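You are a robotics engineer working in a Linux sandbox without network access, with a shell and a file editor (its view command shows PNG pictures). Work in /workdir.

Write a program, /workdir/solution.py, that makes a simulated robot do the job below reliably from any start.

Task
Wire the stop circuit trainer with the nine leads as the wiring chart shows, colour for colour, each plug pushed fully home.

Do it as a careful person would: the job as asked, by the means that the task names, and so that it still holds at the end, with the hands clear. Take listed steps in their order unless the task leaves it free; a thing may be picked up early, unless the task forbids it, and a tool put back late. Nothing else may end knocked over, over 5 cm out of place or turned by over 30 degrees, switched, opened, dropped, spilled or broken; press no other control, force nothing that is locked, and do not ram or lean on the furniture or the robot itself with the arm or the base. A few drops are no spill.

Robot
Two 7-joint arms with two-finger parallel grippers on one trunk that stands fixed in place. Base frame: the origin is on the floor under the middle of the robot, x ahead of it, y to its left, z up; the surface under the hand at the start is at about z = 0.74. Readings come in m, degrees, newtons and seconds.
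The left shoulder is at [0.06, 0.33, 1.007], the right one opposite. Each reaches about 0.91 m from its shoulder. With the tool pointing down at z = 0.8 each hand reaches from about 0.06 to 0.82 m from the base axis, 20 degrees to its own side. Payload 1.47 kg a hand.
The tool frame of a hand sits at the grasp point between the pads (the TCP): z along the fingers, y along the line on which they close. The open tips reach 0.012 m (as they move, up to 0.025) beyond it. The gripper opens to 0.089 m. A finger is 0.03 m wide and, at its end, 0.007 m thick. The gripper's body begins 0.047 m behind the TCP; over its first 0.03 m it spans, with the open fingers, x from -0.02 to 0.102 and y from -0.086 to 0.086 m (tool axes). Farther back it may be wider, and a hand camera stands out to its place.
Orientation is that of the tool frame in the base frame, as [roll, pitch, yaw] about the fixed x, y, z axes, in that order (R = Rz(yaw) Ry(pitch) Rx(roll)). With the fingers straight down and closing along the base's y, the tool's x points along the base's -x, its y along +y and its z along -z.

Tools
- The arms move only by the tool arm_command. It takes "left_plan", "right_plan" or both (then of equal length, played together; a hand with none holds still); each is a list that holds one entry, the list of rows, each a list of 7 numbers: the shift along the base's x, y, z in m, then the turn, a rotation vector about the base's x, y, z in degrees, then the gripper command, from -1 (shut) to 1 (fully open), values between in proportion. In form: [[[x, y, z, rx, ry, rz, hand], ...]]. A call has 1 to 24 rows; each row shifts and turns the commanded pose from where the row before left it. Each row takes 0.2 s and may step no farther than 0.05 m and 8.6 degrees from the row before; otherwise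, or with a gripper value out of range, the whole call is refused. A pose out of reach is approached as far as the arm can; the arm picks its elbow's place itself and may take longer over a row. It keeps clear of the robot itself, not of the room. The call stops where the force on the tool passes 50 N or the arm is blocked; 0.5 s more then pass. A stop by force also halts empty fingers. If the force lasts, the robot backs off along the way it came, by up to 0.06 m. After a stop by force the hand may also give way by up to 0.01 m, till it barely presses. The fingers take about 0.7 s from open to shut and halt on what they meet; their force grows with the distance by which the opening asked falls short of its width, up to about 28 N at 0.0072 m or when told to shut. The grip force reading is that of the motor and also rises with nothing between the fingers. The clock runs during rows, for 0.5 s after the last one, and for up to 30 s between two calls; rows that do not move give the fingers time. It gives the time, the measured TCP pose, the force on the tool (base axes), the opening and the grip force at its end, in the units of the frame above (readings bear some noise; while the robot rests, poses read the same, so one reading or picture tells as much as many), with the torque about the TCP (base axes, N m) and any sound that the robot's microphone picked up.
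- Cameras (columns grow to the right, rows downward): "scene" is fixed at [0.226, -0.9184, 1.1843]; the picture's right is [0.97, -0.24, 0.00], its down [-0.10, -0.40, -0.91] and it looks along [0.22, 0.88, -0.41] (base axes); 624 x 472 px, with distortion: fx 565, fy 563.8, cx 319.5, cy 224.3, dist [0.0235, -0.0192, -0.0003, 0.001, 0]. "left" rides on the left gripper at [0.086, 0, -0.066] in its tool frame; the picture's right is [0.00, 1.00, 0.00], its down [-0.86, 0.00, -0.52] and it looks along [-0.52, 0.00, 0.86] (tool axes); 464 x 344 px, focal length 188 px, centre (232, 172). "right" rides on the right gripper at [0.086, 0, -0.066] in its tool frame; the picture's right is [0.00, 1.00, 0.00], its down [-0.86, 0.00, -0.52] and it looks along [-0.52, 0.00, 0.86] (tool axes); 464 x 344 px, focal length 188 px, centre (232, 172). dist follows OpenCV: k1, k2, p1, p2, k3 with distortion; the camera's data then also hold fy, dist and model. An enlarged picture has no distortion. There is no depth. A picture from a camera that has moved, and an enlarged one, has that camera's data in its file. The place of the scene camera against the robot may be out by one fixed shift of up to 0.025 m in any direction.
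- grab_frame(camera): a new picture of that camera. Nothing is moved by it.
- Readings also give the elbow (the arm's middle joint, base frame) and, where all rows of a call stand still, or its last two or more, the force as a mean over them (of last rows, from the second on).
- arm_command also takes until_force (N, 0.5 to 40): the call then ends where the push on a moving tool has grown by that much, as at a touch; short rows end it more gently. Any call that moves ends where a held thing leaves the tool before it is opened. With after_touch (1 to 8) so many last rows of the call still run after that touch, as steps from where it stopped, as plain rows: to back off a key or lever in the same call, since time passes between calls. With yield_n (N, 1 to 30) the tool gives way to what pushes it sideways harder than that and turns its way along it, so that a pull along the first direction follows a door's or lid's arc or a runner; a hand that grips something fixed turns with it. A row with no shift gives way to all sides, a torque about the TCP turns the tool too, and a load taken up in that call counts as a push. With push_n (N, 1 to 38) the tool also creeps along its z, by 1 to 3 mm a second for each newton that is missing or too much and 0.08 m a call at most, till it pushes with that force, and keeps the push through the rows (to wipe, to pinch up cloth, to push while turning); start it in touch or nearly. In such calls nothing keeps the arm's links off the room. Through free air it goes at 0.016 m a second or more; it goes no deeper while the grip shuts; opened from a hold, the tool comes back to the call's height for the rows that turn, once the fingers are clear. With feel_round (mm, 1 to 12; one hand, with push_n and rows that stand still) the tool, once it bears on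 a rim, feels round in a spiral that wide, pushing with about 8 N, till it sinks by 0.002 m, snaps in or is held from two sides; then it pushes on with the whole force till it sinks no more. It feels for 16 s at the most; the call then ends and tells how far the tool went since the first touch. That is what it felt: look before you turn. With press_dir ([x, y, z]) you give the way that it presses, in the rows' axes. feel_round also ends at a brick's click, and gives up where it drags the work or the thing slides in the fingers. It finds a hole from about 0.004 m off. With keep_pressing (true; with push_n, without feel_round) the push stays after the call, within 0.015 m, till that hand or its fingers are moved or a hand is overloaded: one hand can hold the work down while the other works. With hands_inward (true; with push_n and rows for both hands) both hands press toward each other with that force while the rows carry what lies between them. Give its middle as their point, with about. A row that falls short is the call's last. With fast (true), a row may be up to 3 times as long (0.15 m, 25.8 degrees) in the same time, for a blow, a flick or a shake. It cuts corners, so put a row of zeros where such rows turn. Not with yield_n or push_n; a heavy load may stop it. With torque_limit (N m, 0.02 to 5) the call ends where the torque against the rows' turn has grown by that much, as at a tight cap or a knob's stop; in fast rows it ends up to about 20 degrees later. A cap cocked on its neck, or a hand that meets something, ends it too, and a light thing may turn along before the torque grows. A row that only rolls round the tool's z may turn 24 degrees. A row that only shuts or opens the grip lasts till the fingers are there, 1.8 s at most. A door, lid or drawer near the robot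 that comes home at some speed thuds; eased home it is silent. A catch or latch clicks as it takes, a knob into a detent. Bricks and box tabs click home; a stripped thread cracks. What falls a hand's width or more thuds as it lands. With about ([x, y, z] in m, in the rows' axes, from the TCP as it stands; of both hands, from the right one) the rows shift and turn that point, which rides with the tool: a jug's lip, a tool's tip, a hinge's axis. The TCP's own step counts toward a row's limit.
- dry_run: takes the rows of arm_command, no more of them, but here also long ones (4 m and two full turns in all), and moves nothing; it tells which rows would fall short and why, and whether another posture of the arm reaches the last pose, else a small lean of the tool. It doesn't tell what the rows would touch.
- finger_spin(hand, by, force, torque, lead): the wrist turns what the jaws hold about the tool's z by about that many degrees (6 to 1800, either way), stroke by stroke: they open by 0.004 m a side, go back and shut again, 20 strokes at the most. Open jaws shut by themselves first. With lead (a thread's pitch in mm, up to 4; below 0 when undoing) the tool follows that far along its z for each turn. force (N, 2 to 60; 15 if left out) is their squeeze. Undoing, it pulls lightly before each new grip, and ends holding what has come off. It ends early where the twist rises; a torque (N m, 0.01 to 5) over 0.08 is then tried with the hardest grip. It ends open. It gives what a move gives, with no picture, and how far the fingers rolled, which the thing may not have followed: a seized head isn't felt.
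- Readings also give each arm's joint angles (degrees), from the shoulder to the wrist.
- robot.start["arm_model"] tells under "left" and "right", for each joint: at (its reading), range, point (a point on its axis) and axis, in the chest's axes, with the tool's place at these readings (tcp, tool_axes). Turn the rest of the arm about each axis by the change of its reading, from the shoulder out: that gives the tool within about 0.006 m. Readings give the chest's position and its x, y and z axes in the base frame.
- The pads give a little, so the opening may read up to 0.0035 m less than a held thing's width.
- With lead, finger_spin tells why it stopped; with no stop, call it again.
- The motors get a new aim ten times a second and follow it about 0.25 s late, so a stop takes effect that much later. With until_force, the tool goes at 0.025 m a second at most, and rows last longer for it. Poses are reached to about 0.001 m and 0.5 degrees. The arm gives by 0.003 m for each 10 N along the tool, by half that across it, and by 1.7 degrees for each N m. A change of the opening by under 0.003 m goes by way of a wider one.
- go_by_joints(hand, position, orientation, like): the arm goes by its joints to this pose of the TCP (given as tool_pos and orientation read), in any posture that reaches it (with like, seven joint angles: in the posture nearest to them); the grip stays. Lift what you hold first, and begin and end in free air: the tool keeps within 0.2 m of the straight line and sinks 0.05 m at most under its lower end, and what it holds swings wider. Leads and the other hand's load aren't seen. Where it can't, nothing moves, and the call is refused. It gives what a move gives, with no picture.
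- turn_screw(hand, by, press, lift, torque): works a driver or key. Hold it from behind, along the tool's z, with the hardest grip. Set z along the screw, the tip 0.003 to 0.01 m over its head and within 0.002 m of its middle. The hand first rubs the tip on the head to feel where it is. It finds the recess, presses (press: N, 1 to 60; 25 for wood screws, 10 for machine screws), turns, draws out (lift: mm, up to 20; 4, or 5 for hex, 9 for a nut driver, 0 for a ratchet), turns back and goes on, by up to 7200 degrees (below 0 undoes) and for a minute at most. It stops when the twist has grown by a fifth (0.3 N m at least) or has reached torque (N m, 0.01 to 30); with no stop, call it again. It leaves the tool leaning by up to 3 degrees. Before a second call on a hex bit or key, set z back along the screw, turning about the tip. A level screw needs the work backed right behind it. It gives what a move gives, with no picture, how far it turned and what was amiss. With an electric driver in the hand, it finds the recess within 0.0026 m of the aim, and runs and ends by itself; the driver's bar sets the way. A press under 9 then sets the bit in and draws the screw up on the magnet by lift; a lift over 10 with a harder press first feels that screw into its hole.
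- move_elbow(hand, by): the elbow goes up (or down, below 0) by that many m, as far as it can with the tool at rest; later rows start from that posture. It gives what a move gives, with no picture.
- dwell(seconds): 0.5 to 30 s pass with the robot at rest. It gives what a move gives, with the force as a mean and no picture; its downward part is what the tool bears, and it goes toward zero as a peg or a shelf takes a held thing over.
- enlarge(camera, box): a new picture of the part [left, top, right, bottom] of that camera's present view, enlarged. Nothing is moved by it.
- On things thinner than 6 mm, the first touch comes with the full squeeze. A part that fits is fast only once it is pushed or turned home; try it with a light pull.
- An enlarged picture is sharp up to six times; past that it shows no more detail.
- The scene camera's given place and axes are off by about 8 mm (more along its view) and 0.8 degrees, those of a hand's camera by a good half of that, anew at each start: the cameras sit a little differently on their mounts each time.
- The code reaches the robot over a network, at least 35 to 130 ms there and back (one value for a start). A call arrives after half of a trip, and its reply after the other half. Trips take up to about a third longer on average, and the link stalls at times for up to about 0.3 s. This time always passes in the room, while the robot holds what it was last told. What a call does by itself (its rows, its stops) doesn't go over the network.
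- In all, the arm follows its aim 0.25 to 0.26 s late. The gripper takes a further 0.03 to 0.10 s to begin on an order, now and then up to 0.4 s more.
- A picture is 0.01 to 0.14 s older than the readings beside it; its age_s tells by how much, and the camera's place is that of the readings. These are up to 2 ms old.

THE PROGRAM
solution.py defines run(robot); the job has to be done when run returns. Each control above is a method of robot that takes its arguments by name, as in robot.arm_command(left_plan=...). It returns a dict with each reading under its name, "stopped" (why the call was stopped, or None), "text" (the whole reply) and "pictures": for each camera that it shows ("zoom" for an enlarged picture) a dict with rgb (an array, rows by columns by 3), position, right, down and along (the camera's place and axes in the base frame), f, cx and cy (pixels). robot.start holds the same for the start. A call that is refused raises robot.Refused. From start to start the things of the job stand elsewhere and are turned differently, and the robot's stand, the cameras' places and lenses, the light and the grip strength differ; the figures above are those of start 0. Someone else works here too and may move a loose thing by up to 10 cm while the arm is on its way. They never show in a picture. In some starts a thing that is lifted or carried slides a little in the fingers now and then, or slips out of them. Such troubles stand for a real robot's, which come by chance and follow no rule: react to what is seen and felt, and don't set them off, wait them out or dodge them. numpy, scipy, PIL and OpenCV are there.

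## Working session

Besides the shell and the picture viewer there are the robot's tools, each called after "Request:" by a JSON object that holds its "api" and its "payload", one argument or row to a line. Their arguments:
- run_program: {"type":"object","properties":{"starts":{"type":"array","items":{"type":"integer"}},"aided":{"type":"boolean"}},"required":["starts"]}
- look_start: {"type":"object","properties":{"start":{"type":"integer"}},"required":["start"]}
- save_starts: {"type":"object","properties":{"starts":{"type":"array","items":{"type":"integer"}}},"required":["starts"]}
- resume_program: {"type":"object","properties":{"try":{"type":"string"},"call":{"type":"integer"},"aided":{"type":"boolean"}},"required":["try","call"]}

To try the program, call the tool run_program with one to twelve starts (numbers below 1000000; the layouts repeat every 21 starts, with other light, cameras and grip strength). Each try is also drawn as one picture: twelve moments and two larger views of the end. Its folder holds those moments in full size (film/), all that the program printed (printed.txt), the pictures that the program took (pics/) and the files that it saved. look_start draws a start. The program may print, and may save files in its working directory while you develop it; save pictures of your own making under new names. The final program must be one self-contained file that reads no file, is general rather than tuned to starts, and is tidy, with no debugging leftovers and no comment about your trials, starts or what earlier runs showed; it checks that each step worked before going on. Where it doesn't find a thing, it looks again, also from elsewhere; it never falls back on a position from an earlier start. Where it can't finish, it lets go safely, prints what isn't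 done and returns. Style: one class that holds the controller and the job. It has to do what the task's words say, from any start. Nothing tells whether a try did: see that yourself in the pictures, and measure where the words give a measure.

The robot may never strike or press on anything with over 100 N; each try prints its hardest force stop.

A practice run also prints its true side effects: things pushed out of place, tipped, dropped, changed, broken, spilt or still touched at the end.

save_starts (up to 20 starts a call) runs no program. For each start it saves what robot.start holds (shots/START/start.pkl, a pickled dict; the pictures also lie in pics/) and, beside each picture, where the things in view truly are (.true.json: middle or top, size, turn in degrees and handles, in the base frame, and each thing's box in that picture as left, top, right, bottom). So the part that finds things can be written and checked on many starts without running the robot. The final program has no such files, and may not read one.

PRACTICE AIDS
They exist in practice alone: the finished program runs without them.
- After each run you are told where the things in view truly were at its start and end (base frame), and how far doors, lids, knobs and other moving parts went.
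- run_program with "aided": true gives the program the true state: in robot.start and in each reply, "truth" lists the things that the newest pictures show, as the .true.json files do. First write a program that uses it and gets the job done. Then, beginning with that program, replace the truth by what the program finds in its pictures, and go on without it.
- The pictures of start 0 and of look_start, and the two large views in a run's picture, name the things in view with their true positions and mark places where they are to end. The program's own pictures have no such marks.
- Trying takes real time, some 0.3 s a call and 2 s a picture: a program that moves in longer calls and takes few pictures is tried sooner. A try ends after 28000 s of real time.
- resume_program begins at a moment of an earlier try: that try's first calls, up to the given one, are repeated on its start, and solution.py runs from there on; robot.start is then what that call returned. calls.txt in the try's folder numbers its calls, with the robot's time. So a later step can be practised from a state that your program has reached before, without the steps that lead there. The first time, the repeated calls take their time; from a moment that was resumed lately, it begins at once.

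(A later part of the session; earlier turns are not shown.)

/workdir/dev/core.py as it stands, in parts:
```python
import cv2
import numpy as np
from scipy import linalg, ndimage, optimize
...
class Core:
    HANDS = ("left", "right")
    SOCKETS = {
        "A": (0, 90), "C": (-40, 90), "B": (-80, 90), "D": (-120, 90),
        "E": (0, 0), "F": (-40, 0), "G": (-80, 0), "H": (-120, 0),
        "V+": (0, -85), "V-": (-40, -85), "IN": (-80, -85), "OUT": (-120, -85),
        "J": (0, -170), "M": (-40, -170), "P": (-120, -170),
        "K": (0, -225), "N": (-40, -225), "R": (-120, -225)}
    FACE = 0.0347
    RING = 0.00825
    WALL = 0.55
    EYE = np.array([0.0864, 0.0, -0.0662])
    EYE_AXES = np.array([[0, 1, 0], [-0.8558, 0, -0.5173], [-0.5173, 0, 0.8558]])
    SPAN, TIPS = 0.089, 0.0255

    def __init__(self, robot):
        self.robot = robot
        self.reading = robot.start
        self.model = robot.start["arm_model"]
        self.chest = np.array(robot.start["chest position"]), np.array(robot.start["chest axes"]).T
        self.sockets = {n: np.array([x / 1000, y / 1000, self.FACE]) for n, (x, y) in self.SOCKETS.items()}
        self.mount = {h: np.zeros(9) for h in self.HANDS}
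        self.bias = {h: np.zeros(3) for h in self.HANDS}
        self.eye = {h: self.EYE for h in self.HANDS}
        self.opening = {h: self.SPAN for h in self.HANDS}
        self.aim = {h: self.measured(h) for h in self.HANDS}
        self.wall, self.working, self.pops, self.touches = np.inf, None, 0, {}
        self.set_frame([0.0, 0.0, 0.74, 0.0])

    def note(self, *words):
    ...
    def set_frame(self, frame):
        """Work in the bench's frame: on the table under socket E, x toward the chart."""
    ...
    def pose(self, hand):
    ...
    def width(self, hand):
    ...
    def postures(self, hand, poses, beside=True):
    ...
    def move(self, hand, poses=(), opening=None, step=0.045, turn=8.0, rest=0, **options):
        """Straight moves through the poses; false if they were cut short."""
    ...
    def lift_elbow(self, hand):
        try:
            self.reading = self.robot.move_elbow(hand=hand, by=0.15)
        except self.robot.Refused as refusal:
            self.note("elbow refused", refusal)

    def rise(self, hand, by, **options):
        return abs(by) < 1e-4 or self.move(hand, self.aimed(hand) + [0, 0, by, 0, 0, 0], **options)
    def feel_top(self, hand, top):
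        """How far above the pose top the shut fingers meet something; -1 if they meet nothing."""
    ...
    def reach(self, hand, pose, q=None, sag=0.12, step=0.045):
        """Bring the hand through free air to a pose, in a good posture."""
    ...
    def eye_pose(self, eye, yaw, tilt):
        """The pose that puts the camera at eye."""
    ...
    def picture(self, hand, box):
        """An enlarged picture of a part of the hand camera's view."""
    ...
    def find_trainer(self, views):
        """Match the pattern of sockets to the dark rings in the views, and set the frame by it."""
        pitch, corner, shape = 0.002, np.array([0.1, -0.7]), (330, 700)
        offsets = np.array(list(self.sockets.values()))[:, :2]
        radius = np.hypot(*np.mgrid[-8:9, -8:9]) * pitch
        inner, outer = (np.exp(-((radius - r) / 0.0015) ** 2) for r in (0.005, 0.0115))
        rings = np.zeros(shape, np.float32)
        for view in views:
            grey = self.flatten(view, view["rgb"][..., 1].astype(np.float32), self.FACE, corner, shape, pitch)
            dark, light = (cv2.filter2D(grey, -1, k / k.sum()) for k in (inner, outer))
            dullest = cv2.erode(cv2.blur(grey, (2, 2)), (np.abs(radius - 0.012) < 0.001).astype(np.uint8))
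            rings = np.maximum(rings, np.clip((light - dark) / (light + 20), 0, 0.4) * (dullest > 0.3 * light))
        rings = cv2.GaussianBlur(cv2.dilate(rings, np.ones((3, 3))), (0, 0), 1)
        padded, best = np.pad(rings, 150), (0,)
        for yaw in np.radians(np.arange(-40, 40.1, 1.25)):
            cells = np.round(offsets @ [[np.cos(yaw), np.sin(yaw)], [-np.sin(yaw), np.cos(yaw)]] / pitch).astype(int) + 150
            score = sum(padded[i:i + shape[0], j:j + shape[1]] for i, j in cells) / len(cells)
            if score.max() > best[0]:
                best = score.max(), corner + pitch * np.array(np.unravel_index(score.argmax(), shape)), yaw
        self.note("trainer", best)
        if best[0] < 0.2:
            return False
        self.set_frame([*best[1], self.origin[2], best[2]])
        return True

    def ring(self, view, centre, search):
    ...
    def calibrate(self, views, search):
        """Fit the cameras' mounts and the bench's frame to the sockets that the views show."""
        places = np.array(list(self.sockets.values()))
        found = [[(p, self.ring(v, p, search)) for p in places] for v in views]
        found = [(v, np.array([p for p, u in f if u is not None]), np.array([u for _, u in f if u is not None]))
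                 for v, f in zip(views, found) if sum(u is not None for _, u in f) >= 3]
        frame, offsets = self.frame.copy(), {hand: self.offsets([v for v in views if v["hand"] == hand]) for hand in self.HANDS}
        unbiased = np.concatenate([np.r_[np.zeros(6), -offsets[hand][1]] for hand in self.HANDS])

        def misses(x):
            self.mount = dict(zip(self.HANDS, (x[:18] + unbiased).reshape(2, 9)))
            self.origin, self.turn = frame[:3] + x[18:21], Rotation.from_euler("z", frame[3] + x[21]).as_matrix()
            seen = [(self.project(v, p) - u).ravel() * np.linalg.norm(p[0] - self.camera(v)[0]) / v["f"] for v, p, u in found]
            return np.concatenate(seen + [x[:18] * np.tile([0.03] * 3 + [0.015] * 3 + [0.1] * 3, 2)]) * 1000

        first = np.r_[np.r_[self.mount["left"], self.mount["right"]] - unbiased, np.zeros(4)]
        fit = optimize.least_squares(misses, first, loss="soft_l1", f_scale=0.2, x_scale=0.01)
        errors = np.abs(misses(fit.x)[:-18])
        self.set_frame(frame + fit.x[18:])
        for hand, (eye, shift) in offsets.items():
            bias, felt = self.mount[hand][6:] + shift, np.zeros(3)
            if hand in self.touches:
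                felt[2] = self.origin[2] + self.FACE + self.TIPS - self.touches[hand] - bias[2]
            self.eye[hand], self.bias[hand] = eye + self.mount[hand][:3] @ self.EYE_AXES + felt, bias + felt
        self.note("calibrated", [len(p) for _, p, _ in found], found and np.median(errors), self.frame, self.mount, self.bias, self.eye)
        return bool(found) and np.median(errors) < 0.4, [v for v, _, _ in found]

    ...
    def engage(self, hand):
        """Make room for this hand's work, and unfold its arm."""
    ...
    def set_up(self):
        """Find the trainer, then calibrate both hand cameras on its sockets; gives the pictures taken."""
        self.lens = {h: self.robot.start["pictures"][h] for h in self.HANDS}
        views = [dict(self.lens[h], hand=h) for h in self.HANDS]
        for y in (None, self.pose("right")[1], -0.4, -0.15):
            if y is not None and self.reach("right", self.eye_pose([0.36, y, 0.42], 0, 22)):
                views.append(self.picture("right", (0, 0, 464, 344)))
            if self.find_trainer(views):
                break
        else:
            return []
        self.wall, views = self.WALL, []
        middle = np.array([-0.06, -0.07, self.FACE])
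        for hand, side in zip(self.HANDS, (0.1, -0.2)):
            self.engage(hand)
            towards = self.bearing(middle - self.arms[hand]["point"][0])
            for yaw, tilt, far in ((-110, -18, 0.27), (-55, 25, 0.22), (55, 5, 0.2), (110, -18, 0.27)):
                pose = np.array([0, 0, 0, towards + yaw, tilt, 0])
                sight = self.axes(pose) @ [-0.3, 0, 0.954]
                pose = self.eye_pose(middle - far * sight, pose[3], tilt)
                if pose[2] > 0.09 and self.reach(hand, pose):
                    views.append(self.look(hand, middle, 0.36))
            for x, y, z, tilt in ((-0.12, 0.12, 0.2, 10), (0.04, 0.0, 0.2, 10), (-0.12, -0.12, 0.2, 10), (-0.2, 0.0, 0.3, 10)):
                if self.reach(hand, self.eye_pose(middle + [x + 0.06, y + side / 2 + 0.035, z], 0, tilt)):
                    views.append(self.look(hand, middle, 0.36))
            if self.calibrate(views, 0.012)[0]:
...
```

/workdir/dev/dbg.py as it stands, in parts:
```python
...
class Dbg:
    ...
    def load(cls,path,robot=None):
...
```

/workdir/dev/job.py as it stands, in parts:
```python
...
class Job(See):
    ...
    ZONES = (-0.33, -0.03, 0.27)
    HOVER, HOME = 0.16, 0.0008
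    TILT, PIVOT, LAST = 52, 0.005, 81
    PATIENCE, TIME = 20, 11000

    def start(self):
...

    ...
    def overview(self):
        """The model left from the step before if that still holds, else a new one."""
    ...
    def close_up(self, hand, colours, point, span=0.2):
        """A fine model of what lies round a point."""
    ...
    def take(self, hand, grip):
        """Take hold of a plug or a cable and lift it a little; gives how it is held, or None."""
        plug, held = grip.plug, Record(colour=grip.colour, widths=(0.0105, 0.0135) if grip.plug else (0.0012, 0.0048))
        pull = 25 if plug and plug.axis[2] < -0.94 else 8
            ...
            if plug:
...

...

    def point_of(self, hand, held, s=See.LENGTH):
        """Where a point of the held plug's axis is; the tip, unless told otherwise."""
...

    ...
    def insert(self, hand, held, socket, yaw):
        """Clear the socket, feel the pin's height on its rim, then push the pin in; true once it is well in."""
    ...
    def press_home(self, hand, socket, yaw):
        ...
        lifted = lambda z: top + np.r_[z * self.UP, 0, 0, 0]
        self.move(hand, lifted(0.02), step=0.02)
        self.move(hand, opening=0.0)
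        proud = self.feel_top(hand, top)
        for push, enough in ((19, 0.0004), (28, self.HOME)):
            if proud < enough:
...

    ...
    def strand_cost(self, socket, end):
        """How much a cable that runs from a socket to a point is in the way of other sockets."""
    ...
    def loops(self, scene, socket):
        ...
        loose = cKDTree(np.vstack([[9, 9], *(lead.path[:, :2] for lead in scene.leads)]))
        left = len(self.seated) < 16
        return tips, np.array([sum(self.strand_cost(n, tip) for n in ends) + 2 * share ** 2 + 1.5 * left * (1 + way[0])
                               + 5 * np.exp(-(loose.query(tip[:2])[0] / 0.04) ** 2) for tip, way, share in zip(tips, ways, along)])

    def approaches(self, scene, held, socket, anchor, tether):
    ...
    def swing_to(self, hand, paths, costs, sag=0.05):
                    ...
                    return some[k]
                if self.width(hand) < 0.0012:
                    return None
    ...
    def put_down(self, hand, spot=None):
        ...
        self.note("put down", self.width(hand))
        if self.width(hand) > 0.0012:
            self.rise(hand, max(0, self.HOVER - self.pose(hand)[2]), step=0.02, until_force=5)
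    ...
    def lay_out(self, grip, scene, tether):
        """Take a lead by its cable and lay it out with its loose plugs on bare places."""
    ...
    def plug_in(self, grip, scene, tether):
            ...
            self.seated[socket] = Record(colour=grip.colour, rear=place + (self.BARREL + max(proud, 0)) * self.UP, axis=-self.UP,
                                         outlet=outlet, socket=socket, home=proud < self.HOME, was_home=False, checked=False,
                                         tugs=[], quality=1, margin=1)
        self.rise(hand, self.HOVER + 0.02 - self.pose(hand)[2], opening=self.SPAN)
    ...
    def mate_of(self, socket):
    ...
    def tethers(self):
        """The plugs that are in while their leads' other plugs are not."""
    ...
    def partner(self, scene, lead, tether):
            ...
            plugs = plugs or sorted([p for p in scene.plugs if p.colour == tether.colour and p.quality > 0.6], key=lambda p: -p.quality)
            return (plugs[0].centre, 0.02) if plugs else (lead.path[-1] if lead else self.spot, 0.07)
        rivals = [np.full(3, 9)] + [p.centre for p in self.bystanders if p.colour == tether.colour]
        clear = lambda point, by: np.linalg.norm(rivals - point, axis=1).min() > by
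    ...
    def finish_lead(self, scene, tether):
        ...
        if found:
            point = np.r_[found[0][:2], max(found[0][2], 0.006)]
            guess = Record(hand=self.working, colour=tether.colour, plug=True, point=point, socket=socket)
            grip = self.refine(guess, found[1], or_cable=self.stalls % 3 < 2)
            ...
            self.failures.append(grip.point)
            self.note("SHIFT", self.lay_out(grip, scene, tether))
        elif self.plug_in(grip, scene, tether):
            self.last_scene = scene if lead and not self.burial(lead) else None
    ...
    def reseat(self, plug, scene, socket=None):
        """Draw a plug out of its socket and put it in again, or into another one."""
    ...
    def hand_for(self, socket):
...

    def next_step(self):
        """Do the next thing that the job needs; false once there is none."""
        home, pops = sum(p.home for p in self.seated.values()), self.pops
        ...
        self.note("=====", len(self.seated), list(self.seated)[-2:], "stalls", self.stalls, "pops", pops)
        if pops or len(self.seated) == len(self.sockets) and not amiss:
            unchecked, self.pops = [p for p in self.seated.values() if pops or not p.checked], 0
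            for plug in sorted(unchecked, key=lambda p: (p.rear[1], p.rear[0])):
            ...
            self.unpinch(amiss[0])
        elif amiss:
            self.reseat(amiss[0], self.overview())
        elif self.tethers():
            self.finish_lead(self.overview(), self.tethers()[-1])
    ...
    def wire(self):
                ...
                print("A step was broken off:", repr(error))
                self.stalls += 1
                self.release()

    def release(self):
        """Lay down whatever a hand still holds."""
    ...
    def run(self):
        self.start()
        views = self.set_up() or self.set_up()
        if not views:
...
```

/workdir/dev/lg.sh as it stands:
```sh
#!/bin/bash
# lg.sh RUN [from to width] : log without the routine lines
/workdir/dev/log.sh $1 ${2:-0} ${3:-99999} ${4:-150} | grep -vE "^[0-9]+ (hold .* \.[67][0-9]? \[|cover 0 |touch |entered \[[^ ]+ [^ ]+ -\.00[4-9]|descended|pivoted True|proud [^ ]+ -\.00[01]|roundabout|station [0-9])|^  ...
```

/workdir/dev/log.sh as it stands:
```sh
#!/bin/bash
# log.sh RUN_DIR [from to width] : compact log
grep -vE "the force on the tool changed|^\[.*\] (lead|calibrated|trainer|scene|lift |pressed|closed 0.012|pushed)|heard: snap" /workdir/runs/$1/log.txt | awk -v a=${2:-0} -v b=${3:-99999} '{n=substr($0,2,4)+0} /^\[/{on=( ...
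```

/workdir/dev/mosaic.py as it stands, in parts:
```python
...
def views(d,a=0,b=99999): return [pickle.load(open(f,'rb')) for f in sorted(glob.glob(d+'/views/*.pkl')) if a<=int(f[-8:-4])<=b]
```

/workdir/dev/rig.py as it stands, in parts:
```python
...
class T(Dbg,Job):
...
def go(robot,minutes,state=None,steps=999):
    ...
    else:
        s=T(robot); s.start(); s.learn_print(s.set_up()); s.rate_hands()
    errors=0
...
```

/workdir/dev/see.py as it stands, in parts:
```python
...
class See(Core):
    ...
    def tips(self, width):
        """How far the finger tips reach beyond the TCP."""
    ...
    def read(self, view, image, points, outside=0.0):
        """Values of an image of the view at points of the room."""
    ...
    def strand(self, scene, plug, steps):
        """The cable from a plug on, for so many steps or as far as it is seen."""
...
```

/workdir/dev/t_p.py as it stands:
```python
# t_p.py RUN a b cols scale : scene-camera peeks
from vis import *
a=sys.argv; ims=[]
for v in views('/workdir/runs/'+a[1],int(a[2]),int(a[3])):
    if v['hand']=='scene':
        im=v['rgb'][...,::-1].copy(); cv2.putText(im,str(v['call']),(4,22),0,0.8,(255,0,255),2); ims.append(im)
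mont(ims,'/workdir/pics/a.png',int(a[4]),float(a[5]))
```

View /workdir/pics/a.png

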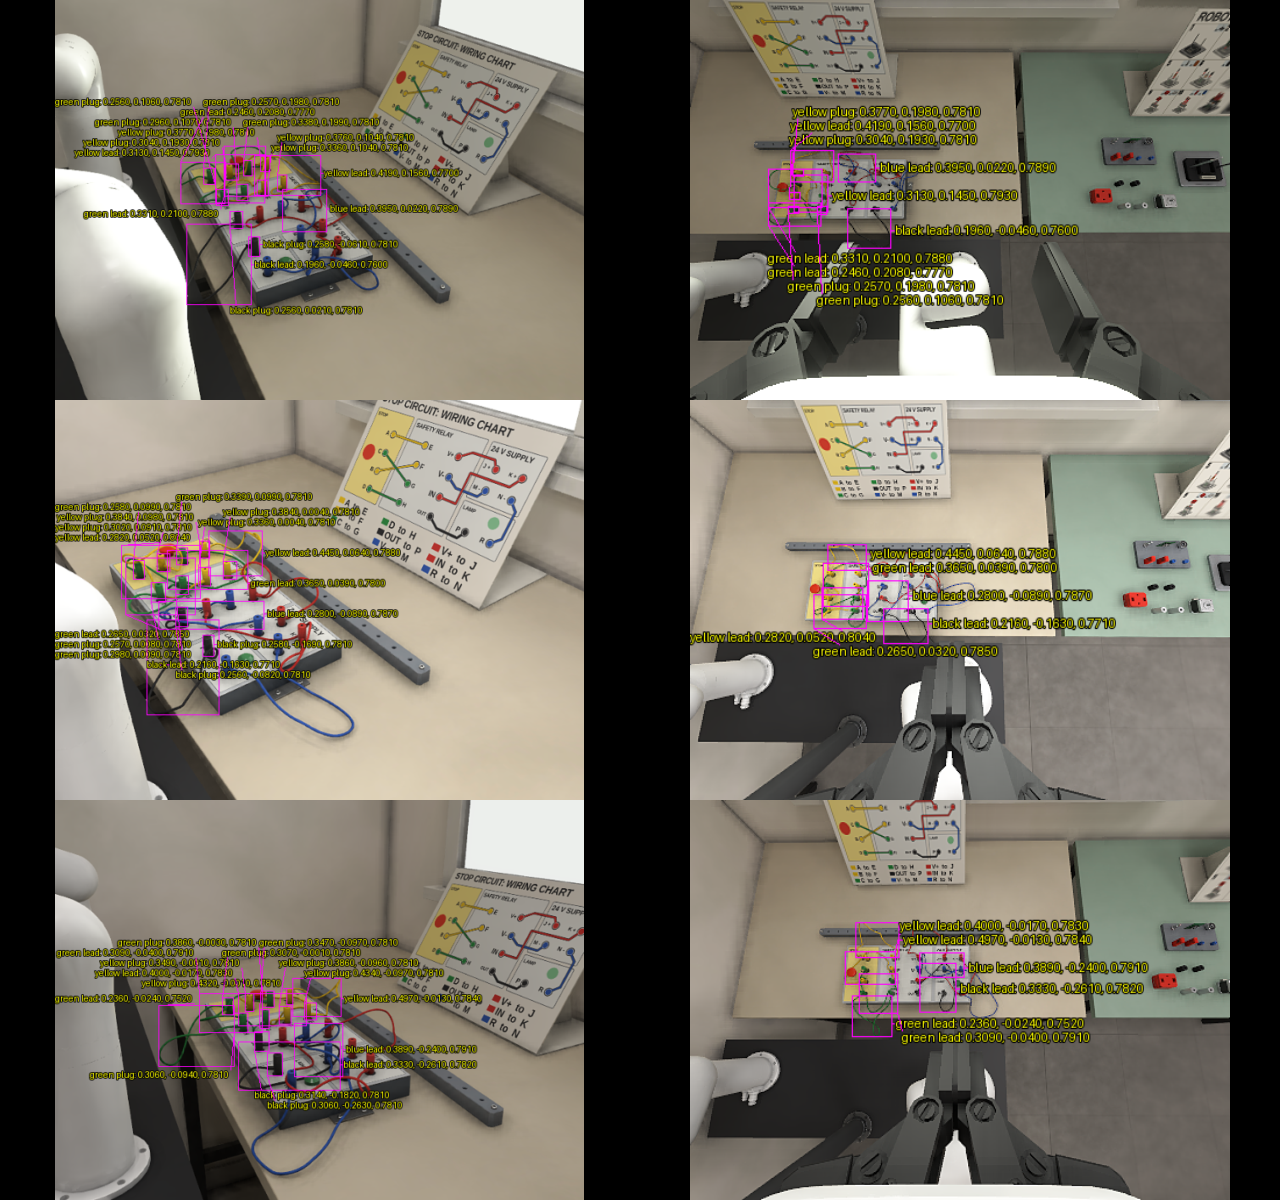

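```bash
cd /workdir; dev/lg.sh 035_start317 2540 2680 190 | tail -32; echo ------; dev/lg.sh 035_start315 380 470 190 | tail -22; grep -h refused runs/035_start*/log.txt | cut -c1-220 | head
```

```text
2546 refined <yellow plug E left [-3 372 6] c2.3+0.0> <yellow cable37 E left [-11 335 6] c2.3+0.0>
2556 spot [.08 .39 . ] .0125
2566 approach (([.18, .1 , .32, 88.7 , 9. , . ]), (0.9), (0.0))
2588 proud E -6.9e-17
2591 RESULT second E True
2591 ===== 18 ['A', 'E'] stalls 0 pops 0
2601 proud R .0021
2613 proud N .0028
2617 jump left True [.01 .325 .317 -.113 4.8 -.1 ] [-22. -25. 25. 125. 11. 73. -2.] ['heard: pop, pop']
2624 proud K -1
2631 proud P -6.6e-05
2644 proud J .0001
2650 proud OUT -6.6e-05
2656 proud IN -1
2662 proud V- -6.6e-05
2668 proud V+ -6.6e-05
2678 proud H 3.3e-05
------
388 spot [.04 -.49 . ] .0126
398 approach (([-.04, -.36, .29, -142.4, 9. , . ]), (0.2), (0.0))
424 proud R .0035
427 RESULT plug R True
427 ===== 3 ['OUT', 'R'] stalls 1 pops 0
437 caught ((0.0015), (4, np.int64(20), ([[.866 , .5 , . ],
 [-.9659, -.2588, . ]])))
437 UNPINCH R <black cable35 R right [-152 -235 42] c3.7+0.0> [.5 -.866 . ] (9, ([-.118 , -.2769, .0632, 58.2, . , . ]))
444 tugged [-.1265 -.2623 .0634 48.4 .9 .1 ] [3.9 15.6 -.9 ] .0025
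448 cmd right 3 [-.1284 -.2649 .1635 48.8 .6 . ] w .0886 F [-. .2 1.2] ['heard: pop, thud']
456 proud R 9.9e-05
458 ===== 3 ['OUT', 'R'] stalls 0 pops 1
468 proud P -1
[ 568  910.4   104] jump refused it found no way there; nothing moved [[108. -55.  58. 162.  30.  55.  65.]
[ 570  911.8   104] jump refused it found no way there; nothing moved [[101. -33.  40. 156.  12.  50.  92.]
[ 571  911.8   104] jump refused it found no way there; nothing moved [[101. -33.  40. 156.  12.  50.  92.]
[ 572  911.8   104] jump refused it found no way there; nothing moved [[101. -33.  40. 156.  12.  50.  92.]
[ 573  911.8   104] jump refused it found no way there; nothing moved [[101. -33.  40. 156.  12.  50.  92.]
[ 574  911.8   104] jump refused it found no way there; nothing moved [[101. -33.  40. 156.  12.  50.  92.]
[ 576  913.0   104] jump refused it found no way there; nothing moved [[103. -30.  34. 151.  11.  54.  91.]
[1521 2429.0   246] jump refused it found no way there; nothing moved [[-84.   7.  90. 120. -16.  81. 131.]
[1046 1657.7   288] jump refused it found no way there; nothing moved [[ 119.  -25.  -86.  132.   -1.   81. -139.]
```

```bash
cd /workdir; sed -n '2592,2622p' runs/035_start317/calls.txt | cut -c1-200; dev/log.sh 035_start317 2591 2626 200; head -c 600 runs/035_start317/calls.txt
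```

```text
2592 4113.1 s arm_command
2593 4114.5 s arm_command
2594 4117.5 s arm_command
2595 4119.9 s arm_command
2596 4120.9 s arm_command
2597 4122.4 s arm_command
2598 4125.5 s arm_command
2599 4126.7 s arm_command
2600 4128.1 s arm_command
2601 4129.0 s arm_command
2602 4130.0 s arm_command
2603 4131.2 s arm_command
2604 4132.4 s arm_command
2605 4133.2 s arm_command
2606 4136.0 s arm_command
2607 4138.9 s arm_command
2608 4139.9 s arm_command
2609 4141.1 s arm_command
2610 4144.5 s arm_command
2611 4145.5 s arm_command
2612 4146.8 s arm_command
2613 4147.7 s arm_command
2614 4149.2 s arm_command
2615 4150.8 s arm_command
2616 4153.2 s go_by_joints
2617 4154.2 s arm_command
2618 4156.8 s arm_command
2619 4159.4 s arm_command
2620 4161.0 s arm_command
2621 4162.0 s arm_command
2622 4163.4 s arm_command
2591 RESULT second E True
2591 ===== 18 ['A', 'E'] stalls 0 pops 0
2601 proud R .0021
2613 proud N .0028
2617 jump left True [.01 .325 .317 -.113 4.8 -.1 ] [-22. -25. 25. 125. 11. 73. -2.] ['heard: pop, pop']
2624 proud K -1
1 4.1 s go_by_joints
2 5.2 s arm_command
3 7.8 s arm_command
4 9.9 s go_by_joints
5 10.9 s arm_command
6 11.0 s enlarge
7 13.6 s arm_command
8 13.7 s enlarge
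9 17.3 s arm_command
10 17.4 s enlarge
11 19.8 s arm_command
12 19.9 s enlarge
13 22.2 s go_by_joints
14 23.2 s arm_command
15 23.3 s enlarge
16 25.3 s go_by_joints
17 26.2 s arm_command
18 26.3 s enlarge
19 28.2 s arm_command
20 28.3 s enlarge
21 29.9 s arm_command
22 30.0 s enlarge
23 32.4 s arm_command
24 33.8 s arm_command
25 36.6 s arm_command
26 39.0 s arm_command
27 40.1 s arm_command
28 41.6 s arm_command
29 42.3 s arm_command
30 
```

```bash
cd /workdir/dev; python t_p.py 035_start317 2540 2760 3 0.9; ls /workdir/runs/035_start317/film
```

```text
00_0s.png
01_92s.png
02_212s.png
03_537s.png
04_850s.png
05_1301s.png
06_1776s.png
07_2548s.png
08_2974s.png
09_3656s.png
10_4269s.png
11_5058s.png
```

```bash
cd /workdir/dev; cat vis.py | head -60; python -c "import pyflakes; print(pyflakes.__version__)"; python --version; cat mosaic.py | head -12
```

```text
import sys,glob,json,time; sys.path.insert(0,'/workdir/dev')
from see import *; from dbg import *; from mont import mont
from mosaic import mosaic, views
BGR=[(0,220,255),(0,200,0),(255,80,0),(0,0,255),(255,0,255)]
def likeim(v):
    im=np.einsum('khw,kc->hwc',v['like'],np.array(BGR,float)); im[v['hidden']>1]=60; im[v['murky']]=im[v['murky']]*0.3+40
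    return im.clip(0,255).astype(np.uint8)
def draw(s,v,plugs=(),lines=()):
    im=v['rgb'][...,::-1].copy(); P=lambda p:(s.project(v,p).clip(-9999,9999)*16).astype(np.int32)
    for p in plugs:
        for q in P(s.contour(s.camera(v)[0],p.rear,p.axis)[0]): cv2.circle(im,tuple(q),16,(255,255,255),-1,shift=4)
        cv2.polylines(im,[P(np.array([p.rear+.048*p.axis,p.rear+.021*p.axis,p.rear+.021*p.axis+.015*p.outlet]))],False,(255,255,0),1,shift=4)
    for l in lines: cv2.polylines(im,[P(l)],False,(255,255,255),1,shift=4)
    return im
def top(s,scene,lines=(),px=0.001,lo=(-0.2,-0.62),hi=(0.36,0.52)):
    sh=np.ceil((np.array(hi)-lo)/px).astype(int); im=np.full((*sh,3),40,np.uint8)
    P=lambda p:np.round((np.array(hi)-np.asarray(p)[...,:2])/px).astype(np.int32)[...,::-1]
    for b in (s.PANEL,s.RAIL): cv2.rectangle(im,tuple(P([b[0],b[2]])),tuple(P([b[1],b[3]])),(80,80,80),-1)
    for q in s.sockets.values(): cv2.circle(im,tuple(P(q)),int(0.008/px),(20,20,20),-1)
    pts=np.vstack([np.c_[p,np.full(len(p),k)] for k,p in enumerate(scene.points)]); pts=pts[np.argsort(pts[:,2])]
    u=P(pts); ok=(u>=0).all(1)&(u[:,0]<sh[1]-4)&(u[:,1]<sh[0]-4); col=np.array(BGR)[pts[:,3].astype(int)]*np.clip(0.45+pts[:,2:3]*9,0,1)
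    n=int(round(s.CELL/px))
    for i in range(n):
        for j in range(n): im[u[ok,1]+i,u[ok,0]+j]=col[ok]
    for p in scene.plugs:
        cv2.polylines(im,[P([p.rear+.048*p.axis,p.rear,p.rear+.021*p.axis,p.rear+.021*p.axis+.015*p.outlet])],False,(255,255,255),1); cv2.circle(im,tuple(P(p.rear)),3,(255,255,255))
        cv2.putText(im,'%d'%(p.quality*100),tuple(P(p.centre)+[8,-8]),0,0.35,(255,255,255))
    for l in lines: cv2.polylines(im,[np.ascontiguousarray(P(l))],False,(255,255,255),1)
    return im
Python 3.13.15
import sys,glob; sys.path.insert(0,'/workdir/dev')
from core import *; from dbg import *
class T(Dbg,Core): pass
def mosaic(s,views,z=0.0,corner=(-0.25,-0.7),shape=(650,1300),pitch=0.001):
    best=np.full(shape,9.0); out=np.zeros(shape+(3,),np.uint8)
    X,Y=np.mgrid[:shape[0],:shape[1]]*pitch+np.array(corner)[:,None,None]
    for v in views:
        im=s.flatten(v,v['rgb'],z,corner,shape,pitch); c=s.camera(v)[0]; d=np.hypot(X-c[0],Y-c[1]); ok=(s.flatten(v,np.ones(v['rgb'].shape[:2],np.float32),z,corner,shape,pitch)>0.99)&(d<best)
        out[ok]=im[ok]; best[ok]=d[ok]
    return out[::-1,::-1,::-1]
def views(d,a=0,b=99999): return [pickle.load(open(f,'rb')) for f in sorted(glob.glob(d+'/views/*.pkl')) if a<=int(f[-8:-4])<=b]Traceback (most recent call last):
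  File "<string>", line 1, in <module>
    import pyflakes; print(pyflakes.__version__)
    ^^^^^^^^^^^^^^^
ModuleNotFoundError: No module named 'pyflakes'
```

```bash
cd /workdir/dev; python - <<'E'
import re
def sub(path, pairs):
    s=open(path).read()
    for a,b in pairs:
        assert s.count(a)==1,(path,s.count(a),a)
        s=s.replace(a,b)
    open(path,'w').write(s)
sub('core.py',[
("import cv2\nimport numpy","import contextlib\nimport cv2\nimport numpy"),
("""        try:
            self.reading = self.robot.move_elbow(hand=hand, by=0.15)
        except self.robot.Refused as refusal:
            self.note("elbow refused", refusal)
""","""        with contextlib.suppress(self.robot.Refused):
            self.reading = self.robot.move_elbow(hand=hand, by=0.15)
"""),
("""        except self.robot.Refused as refusal:
            self.note("jump refused", refusal, np""","""        except self.robot.Refused:
            self.note("jump refused", np"""),
('''        """Match the pattern of sockets to the dark rings in the views, and set the frame by it."""
''','''        """Match the pattern of sockets to the dark rings in the views; gives how well it fits, and the bench's frame."""
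        self.set_frame(self.TABLE_FRAME)
'''),
("padded, best = np.pad(rings, 150), (0,)","padded, best = np.pad(rings, 150), (0, self.TABLE_FRAME)"),
("""                best = score.max(), corner + pitch * np.array(np.unravel_index(score.argmax(), shape)), yaw
        self.note("trainer", best)
        if best[0] < 0.2:
            return False
        self.set_frame([*best[1], self.origin[2], best[2]])
        return True
""","""                place = corner + pitch * np.array(np.unravel_index(score.argmax(), shape))
                best = score.max(), (*place, self.origin[2], yaw)
        self.note("trainer", best)
        return best
"""),
("    FACE = 0.0347\n","    TABLE_FRAME = (0.0, 0.0, 0.74, 0.0)\n    FACE = 0.0347\n"),
("self.set_frame([0.0, 0.0, 0.74, 0.0])","self.set_frame(self.TABLE_FRAME)"),
("""        views = [dict(self.lens[h], hand=h) for h in self.HANDS]
        for y in (None, self.pose("right")[1], -0.4, -0.15):
            if y is not None and self.reach("right", self.eye_pose([0.36, y, 0.42], 0, 22)):
                views.append(self.picture("right", (0, 0, 464, 344)))
            if self.find_trainer(views):
                break
        else:
            return []
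        self.wall, views = self.WALL, []
        middle = np.array([-0.06, -0.07, self.FACE])
""","""        self.wall, views = np.inf, [dict(self.lens[h], hand=h) for h in self.HANDS]
        fit, frame = self.find_trainer(views)
        for hand, x, y in (("right", 0.36, -0.25), ("left", 0.33, 0.08), ("right", 0.33, -0.1), ("right", 0.36, -0.4)):
            if fit < 0.33 and self.reach(hand, self.eye_pose([x, y, 0.42], 0, 16)):
                views.append(self.picture(hand, (0, 0, 464, 344)))
                fit, frame = self.find_trainer(views)
        if fit < 0.2:
            return []
        self.set_frame(frame)
        self.wall, views, middle = self.WALL, [], np.array([-0.06, -0.07, self.FACE])
"""),
])
sub('job.py',[
("""        self.move(hand, lifted(0.02), step=0.02)
        self.move(hand, opening=0.0)
        proud = self.feel_top(hand, top)
""","""        for height in (0.02, 0.06, 0.1):
            self.move(hand, lifted(height), step=0.02)
            self.move(hand, opening=0.0)
            if self.width(hand) < self.EMPTY:
                break
            self.note("PINCHED", self.width(hand))
            self.move(hand, opening=0.02)
        if height > 0.02:
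            self.move(hand, lifted(0.02), step=0.02, opening=0.0)
        proud = self.feel_top(hand, top)
"""),
("    HOVER, HOME = 0.16, 0.0008\n","    HOVER, HOME, EMPTY, FOOT = 0.16, 0.0008, 0.0012, 0.138\n"),
("else (0.0012, 0.0048))","else (self.EMPTY, 0.0048))"),
("                if self.width(hand) < 0.0012:","                if self.width(hand) < self.EMPTY:"),
("        if self.width(hand) > 0.0012:","        if self.width(hand) > self.EMPTY:"),
("def point_of(self, hand, held, s=See.LENGTH):","def point_of(self, hand, held, s=See.LENGTH):"),
("""        left = len(self.seated) < 16
        return tips, np.array([sum(self.strand_cost(n, tip) for n in ends) + 2 * share ** 2 + 1.5 * left * (1 + way[0])
                               + 5 * np.exp(-(loose.query(tip[:2])[0] / 0.04) ** 2) for tip, way, share in zip(tips, ways, along)])
""","""        costs = np.array([sum(self.strand_cost(n, tip) for n in ends) for tip in tips]) + 2 * along ** 2
        costs += 1.5 * (len(self.seated) < 16) * (1 + ways[:, 0]) + 5 * np.exp(-(loose.query(tips[:, :2])[0] / 0.04) ** 2)
        return tips, costs + 8 * self.near_foot(socket) * np.clip((-ways[:, 0] - 0.35) / 0.3, 0, 1)

    def near_foot(self, socket):
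        \"\"\"Whether a socket's lead could hang over the table's edge as far as the robot's own foot.\"\"\"
        return self.origin[0] + (self.sockets[socket] + self.sockets[self.mate_of(socket)])[0] / 2 < self.FOOT + 0.14
"""),
("was_home=False, checked=False,\n                                         tugs=[],","was_home=False, checked=False,\n                                         traced=False, tugs=[],"),
("""            return (plugs[0].centre, 0.02) if plugs else (lead.path[-1] if lead else self.spot, 0.07)
""","""            return (plugs[0].centre, 0.02) if plugs else (lead.path[-1] if lead and lead.doubt < 45 else self.spot, 0.07)
"""),
("""            point = np.r_[found[0][:2], max(found[0][2], 0.006)]
""","""            point = found[0].clip((self.TABLE[0], self.TABLE[2], 0.006), (self.TABLE[1], self.TABLE[3], 0.08))
"""),
("""            self.note("SHIFT", self.lay_out(grip, scene, tether))
""","""            self.note("SHIFT")
            self.lay_out(grip, scene, tether)
"""),
("""    def next_step(self):
""","""    def hanging(self):
        \"\"\"Look at newly wired leads near the robot's foot; gives a plug of one whose loop hangs out toward it, or None.\"\"\"
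        for plug in self.seated.values():
            mate = self.seated[self.mate_of(plug.socket)]
            tries = sum(name in (plug.socket, mate.socket) for name, _ in self.outlets)
            if self.near_foot(plug.socket) and not (plug.traced and mate.traced) and tries < 5:
                plug.traced = mate.traced = True
                middle = np.array([self.PANEL[0] + 0.02, (plug.rear + mate.rear)[1] / 2, 0.02])
                scene = self.close_up(self.hand_for(plug.socket), [], middle, 0.29)
                steps = [np.argmax(np.r_[self.strand(scene, end, 34)[:, 0], np.zeros(40), -1] < self.TABLE[0] + 0.005) for end in (plug, mate)]
                self.note("HANGING", plug.socket, steps, plug.outlet, mate.outlet)
                if sum(steps) * self.STEP < 0.2:
                    self.last_scene = None
                    return plug
        return None

    def next_step(self):
"""),
("""        if pops or len(self.seated) == len(self.sockets) and not amiss:
""","""        hanging = not (pops or amiss or self.tethers()) and self.hanging()
        if pops or len(self.seated) == len(self.sockets) and not amiss and not hanging:
"""),
("""        elif amiss:
            self.reseat(amiss[0], self.overview())
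""","""        elif amiss or hanging:
            self.reseat(hanging or amiss[0], self.overview())
"""),
("""                self.stalls += 1
                self.release()
""","""                self.stalls += 1
                with contextlib.suppress(self.robot.Refused):
                    self.release()
"""),
])
E
grep -n "set_up" -A32 core.py | tail -36
```

```text
546:    def set_up(self):
547-        """Find the trainer, then calibrate both hand cameras on its sockets; gives the pictures taken."""
548-        self.lens = {h: self.robot.start["pictures"][h] for h in self.HANDS}
549-        self.wall, views = np.inf, [dict(self.lens[h], hand=h) for h in self.HANDS]
550-        fit, frame = self.find_trainer(views)
551-        for hand, x, y in (("right", 0.36, -0.25), ("left", 0.33, 0.08), ("right", 0.33, -0.1), ("right", 0.36, -0.4)):
552-            if fit < 0.33 and self.reach(hand, self.eye_pose([x, y, 0.42], 0, 16)):
553-                views.append(self.picture(hand, (0, 0, 464, 344)))
554-                fit, frame = self.find_trainer(views)
555-        if fit < 0.2:
556-            return []
557-        self.set_frame(frame)
558-        self.wall, views, middle = self.WALL, [], np.array([-0.06, -0.07, self.FACE])
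559-        for hand, side in zip(self.HANDS, (0.1, -0.2)):
560-            self.engage(hand)
561-            towards = self.bearing(middle - self.arms[hand]["point"][0])
562-            for yaw, tilt, far in ((-110, -18, 0.27), (-55, 25, 0.22), (55, 5, 0.2), (110, -18, 0.27)):
563-                pose = np.array([0, 0, 0, towards + yaw, tilt, 0])
564-                sight = self.axes(pose) @ [-0.3, 0, 0.954]
565-                pose = self.eye_pose(middle - far * sight, pose[3], tilt)
566-                if pose[2] > 0.09 and self.reach(hand, pose):
567-                    views.append(self.look(hand, middle, 0.36))
568-            for x, y, z, tilt in ((-0.12, 0.12, 0.2, 10), (0.04, 0.0, 0.2, 10), (-0.12, -0.12, 0.2, 10), (-0.2, 0.0, 0.3, 10)):
569-                if self.reach(hand, self.eye_pose(middle + [x + 0.06, y + side / 2 + 0.035, z], 0, tilt)):
570-                    views.append(self.look(hand, middle, 0.36))
571-            if self.calibrate(views, 0.012)[0]:
572-                self.feel_face(hand)
573-        good, views = self.calibrate(views, 0.003)
574-        return views if good else []
```

```bash
cd /workdir/dev; cat > ed.py <<'E'
def sub(path, pairs):
    s=open(path).read()
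    for a,b in pairs:
        assert s.count(a)==1,(path,s.count(a),a)
        s=s.replace(a,b)
    open(path,'w').write(s)
E
python - <<'E'
from ed import sub
sub('core.py',[
("""    def set_up(self):
        \"\"\"Find the trainer, then calibrate both hand cameras on its sockets; gives the pictures taken.\"\"\"
""","""    def set_up(self, enough):
        \"\"\"Look for the trainer till the match is good enough, then calibrate the hand cameras on it; gives the pictures taken.\"\"\"
"""),
("""        for hand, x, y in (("right", 0.36, -0.25), ("left", 0.33, 0.08), ("right", 0.33, -0.1), ("right", 0.36, -0.4)):
            if fit < 0.33 and self.reach(hand, self.eye_pose([x, y, 0.42], 0, 16)):
                views.append(self.picture(hand, (0, 0, 464, 344)))
                fit, frame = self.find_trainer(views)
""","""        for eye in ((0.38, -0.1, 0.36), (0.34, 0.04, 0.36), (0.45, -0.3, 0.38)):
            if fit < enough:
                self.engage("right")
                if self.reach("right", self.eye_pose(eye, 0, 22)):
                    views.append(self.picture("right", (0, 0, 464, 344)))
                    fit, frame = self.find_trainer(views)
"""),
("""        frame, offsets = self.frame.copy()""","""        self.note("sockets seen", len({tuple(p) for _, seen, _ in found for p in seen}))
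        if len({tuple(p) for _, seen, _ in found for p in seen}) < 13:
            return False, []
        frame, offsets = self.frame.copy()"""),
("return bool(found) and np.median(errors) < 0.4,","return np.median(errors) < 0.4,"),
])
sub('job.py',[("self.set_up() or self.set_up()","self.set_up(0.33) or self.set_up(1)")])
sub('rig.py',[("s.set_up()","s.set_up(0.33)")])
E
cat > t_z.py <<'E'
from rig import *
class R: pass
for k in range(21):
    r=R(); r.start=pickle.load(open('/workdir/shots/%d/start.pkl'%k,'rb'))
    s=Job(r); V=[dict(r.start['pictures'][h],hand=h) for h in s.HANDS]
    fit,frame=s.find_trainer(V)
    st=s.postures('right',np.array([s.eye_pose(e,0,22) for e in ((0.38, -0.1, 0.36), (0.34, 0.04, 0.36), (0.45, -0.3, 0.38))]),False)[1]
    print(k,round(float(fit),3),np.round(frame,3),st.round(2))
E
python t_z.py; grep -h calibrated ../runs/03[35]_start*/log.txt | cut -c1-100 | awk 'NR%3==1'
```

```text
0 0.398 [ 0.428 -0.094  0.74   0.   ] [0. 0. 0.]
1 0.399 [0.582 0.104 0.74  0.   ] [0. 0. 0.]
2 0.399 [ 0.43 -0.04  0.74  0.  ] [0. 0. 0.]
3 0.396 [ 0.488 -0.042  0.74   0.   ] [0. 0. 0.]
4 0.397 [0.376 0.108 0.74  0.   ] [0. 0. 0.]
5 0.265 [ 0.378 -0.092  0.74  -0.022] [0. 0. 0.]
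6 0.286 [ 0.384  0.002  0.74  -0.022] [0. 0. 0.]
7 0.398 [0.526 0.104 0.74  0.   ] [0. 0. 0.]
8 0.398 [ 0.474 -0.038  0.74   0.   ] [0. 0. 0.]
9 0.398 [0.482 0.01  0.74  0.   ] [0. 0. 0.]
10 0.352 [ 0.438  0.254  0.74  -0.022] [0. 0. 0.]
11 0.396 [0.43 0.05 0.74 0.  ] [0. 0. 0.]
12 0.399 [ 0.526 -0.046  0.74   0.   ] [0. 0. 0.]
13 0.287 [ 0.432 -0.09   0.74  -0.022] [0. 0. 0.]
14 0.4 [0.48  0.106 0.74  0.   ] [0. 0. 0.]
15 0.375 [0.48  0.004 0.74  0.022] [0. 0. 0.]
16 0.395 [ 0.478 -0.048  0.74   0.   ] [0. 0. 0.]
17 0.398 [ 0.43  -0.044  0.74   0.   ] [0. 0. 0.]
18 0.398 [ 0.528 -0.04   0.74   0.022] [0. 0. 0.]
19 0.4 [0.526 0.104 0.74  0.   ] [0. 0. 0.]
20 0.398 [0.428 0.002 0.74  0.   ] [0. 0. 0.]
[  25   34.5     2] calibrated [14, 10, 15, 14, 4, 14, 7, 5] 0.08896027313195232 [ 0.4296  0.0543  0
[  20   28.9     2] calibrated [16, 11, 15, 14, 4, 17, 8, 5] 0.07686864983168665 [ 0.5292 -0.0438  0
[  19   26.9     2] calibrated [16, 10, 15, 13, 4, 16, 5] 0.06633017228786448 [ 0.4309 -0.0951  0.74
[  22   31.7     3] calibrated [15, 11, 17, 14, 5, 16, 8, 5] 0.06487403684555193 [ 0.4805  0.1058  0
[  23   29.9     2] calibrated [17, 11, 15, 14, 4, 15, 8, 5] 0.08723925186180831 [0.4797 0.0046 0.74
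[  23   28.6     2] calibrated [13, 10, 13, 14, 12, 7, 3] 0.10611393836752911 [ 0.4808 -0.0444  0.74
[  22   30.6     2] calibrated [16, 11, 15, 13, 4, 15, 8, 5] 0.10761895540600416 [ 0.4298 -0.0438  0
[  20   30.3     2] calibrated [17, 11, 15, 14, 5, 14, 8, 5] 0.09959565167331025 [ 0.5289 -0.0453  0
[  22   29.7     2] calibrated [14, 11, 16, 14, 5, 16, 8, 5] 0.10704015384545706 [0.5305 0.1048 0.74
[  23   32.6     2] calibrated [17, 11, 16, 14, 5, 15, 8, 5] 0.10017628263048153 [0.4299 0.0057 0.74
[  21   28.6     2] calibrated [16, 10, 15, 14, 4, 15, 5] 0.061675901695362544 [ 0.4302 -0.0951  0.7
[  19   29.8     2] calibrated [14, 11, 13, 14, 5, 15, 8, 5] 0.11587075497489507 [ 0.58    0.1048  0
[  22   29.9     2] calibrated [16, 11, 16, 14, 4, 16, 8, 5] 0.07799088020472911 [ 0.4301 -0.0447  0
[  23   30.0     2] calibrated [16, 10, 15, 14, 4, 15, 8, 5] 0.10501331441229439 [ 0.4798 -0.0445  0
[  21   28.3     2] calibrated [13, 11, 14, 13, 14, 6, 5] 0.08434184184198552 [ 0.3801  0.1049  0.74
[  21   28.1     2] calibrated [6, 4, 5, 3, 4] 0.07164870110164104 [ 0.4599 -0.0945  0.7404  0.0016]
[  25   33.8     2] calibrated [16, 10, 15, 14, 4, 16, 7, 5] 0.06232046383099754 [0.3799 0.0053 0.74
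[  24   32.3     2] calibrated [13, 11, 11, 13, 4, 12, 7, 5] 0.07060123329935773 [ 0.5301  0.1054  0
[  21   28.2     2] calibrated [16, 11, 15, 14, 5, 15, 8, 5] 0.036932060438169864 [ 0.4799 -0.0447  
[  22   32.3     2] calibrated [16, 11, 15, 14, 4, 17, 8, 5] 0.054789635747489886 [0.4799 0.0051 0.7
```

```bash
cd /workdir/dev; python - <<'E'
from ed import sub
sub('core.py',[
("""        for eye in ((0.38, -0.1, 0.36), (0.34, 0.04, 0.36), (0.45, -0.3, 0.38)):
            if fit < enough:
                self.engage("right")
                if self.reach("right", self.eye_pose(eye, 0, 22)):
                    views.append(self.picture("right", (0, 0, 464, 344)))
                    fit, frame = self.find_trainer(views)
""","""        for eye in ((0.36, -0.22, 0.36), (0.34, -0.12, 0.34), (0.45, -0.3, 0.38), (0.36, 0.0, 0.36)):
            if fit < enough and self.reach("right", self.eye_pose(eye, 0, 22)):
                views.append(self.picture("right", (0, 0, 464, 344)))
                fit, frame = self.find_trainer(views)
"""),])
E
sed -i 's/((0.38, -0.1, 0.36), (0.34, 0.04, 0.36), (0.45, -0.3, 0.38))\]),False)/((0.36, -0.22, 0.36), (0.34, -0.12, 0.34), (0.45, -0.3, 0.38), (0.36, 0.0, 0.36))]))/' t_z.py; python t_z.py | cut -c1-90
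cat > ../solution.py <<'E'
import sys; sys.path.insert(0,'/workdir/dev')
from rig import *
def run(robot):
    s=T(robot); s.start()
    print(len(s.set_up(0.33)), s.frame)
    if int(os.getcwd().split('start')[-1])==341: print(len(s.set_up(1)), s.frame)
E
```

```text
0 0.398 [ 0.428 -0.094  0.74   0.   ] [0.01 0.   0.   0.48]
1 0.399 [0.582 0.104 0.74  0.   ] [0.01 0.   0.   0.  ]
2 0.399 [ 0.43 -0.04  0.74  0.  ] [0.01 0.   0.   0.94]
3 0.396 [ 0.488 -0.042  0.74   0.   ] [0.01 0.   0.   1.17]
4 0.397 [0.376 0.108 0.74  0.   ] [0.01 0.   0.   0.55]
5 0.265 [ 0.378 -0.092  0.74  -0.022] [0.01 0.   0.   0.17]
6 0.286 [ 0.384  0.002  0.74  -0.022] [0.01 0.   0.   0.  ]
7 0.398 [0.526 0.104 0.74  0.   ] [0.01 0.   0.   0.  ]
8 0.398 [ 0.474 -0.038  0.74   0.   ] [0.01 0.   0.   0.55]
9 0.398 [0.482 0.01  0.74  0.   ] [0.01 0.   0.   0.  ]
10 0.352 [ 0.438  0.254  0.74  -0.022] [0.01 0.   0.   0.  ]
11 0.396 [0.43 0.05 0.74 0.  ] [0.01 0.   0.   0.  ]
12 0.399 [ 0.526 -0.046  0.74   0.   ] [0.01 0.   0.   0.  ]
13 0.287 [ 0.432 -0.09   0.74  -0.022] [0.01 0.   0.   0.  ]
14 0.4 [0.48  0.106 0.74  0.   ] [0.01 0.   0.   0.  ]
15 0.375 [0.48  0.004 0.74  0.022] [0.01 0.   0.   0.  ]
16 0.395 [ 0.478 -0.048  0.74   0.   ] [0.01 0.   0.   0.08]
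17 0.398 [ 0.43  -0.044  0.74   0.   ] [0.01 0.   0.   0.  ]
18 0.398 [ 0.528 -0.04   0.74   0.022] [0.01 0.   0.   0.  ]
19 0.4 [0.526 0.104 0.74  0.   ] [0.01 0.   0.   0.  ]
20 0.398 [0.428 0.002 0.74  0.   ] [0.01 0.   0.   0.  ]
```

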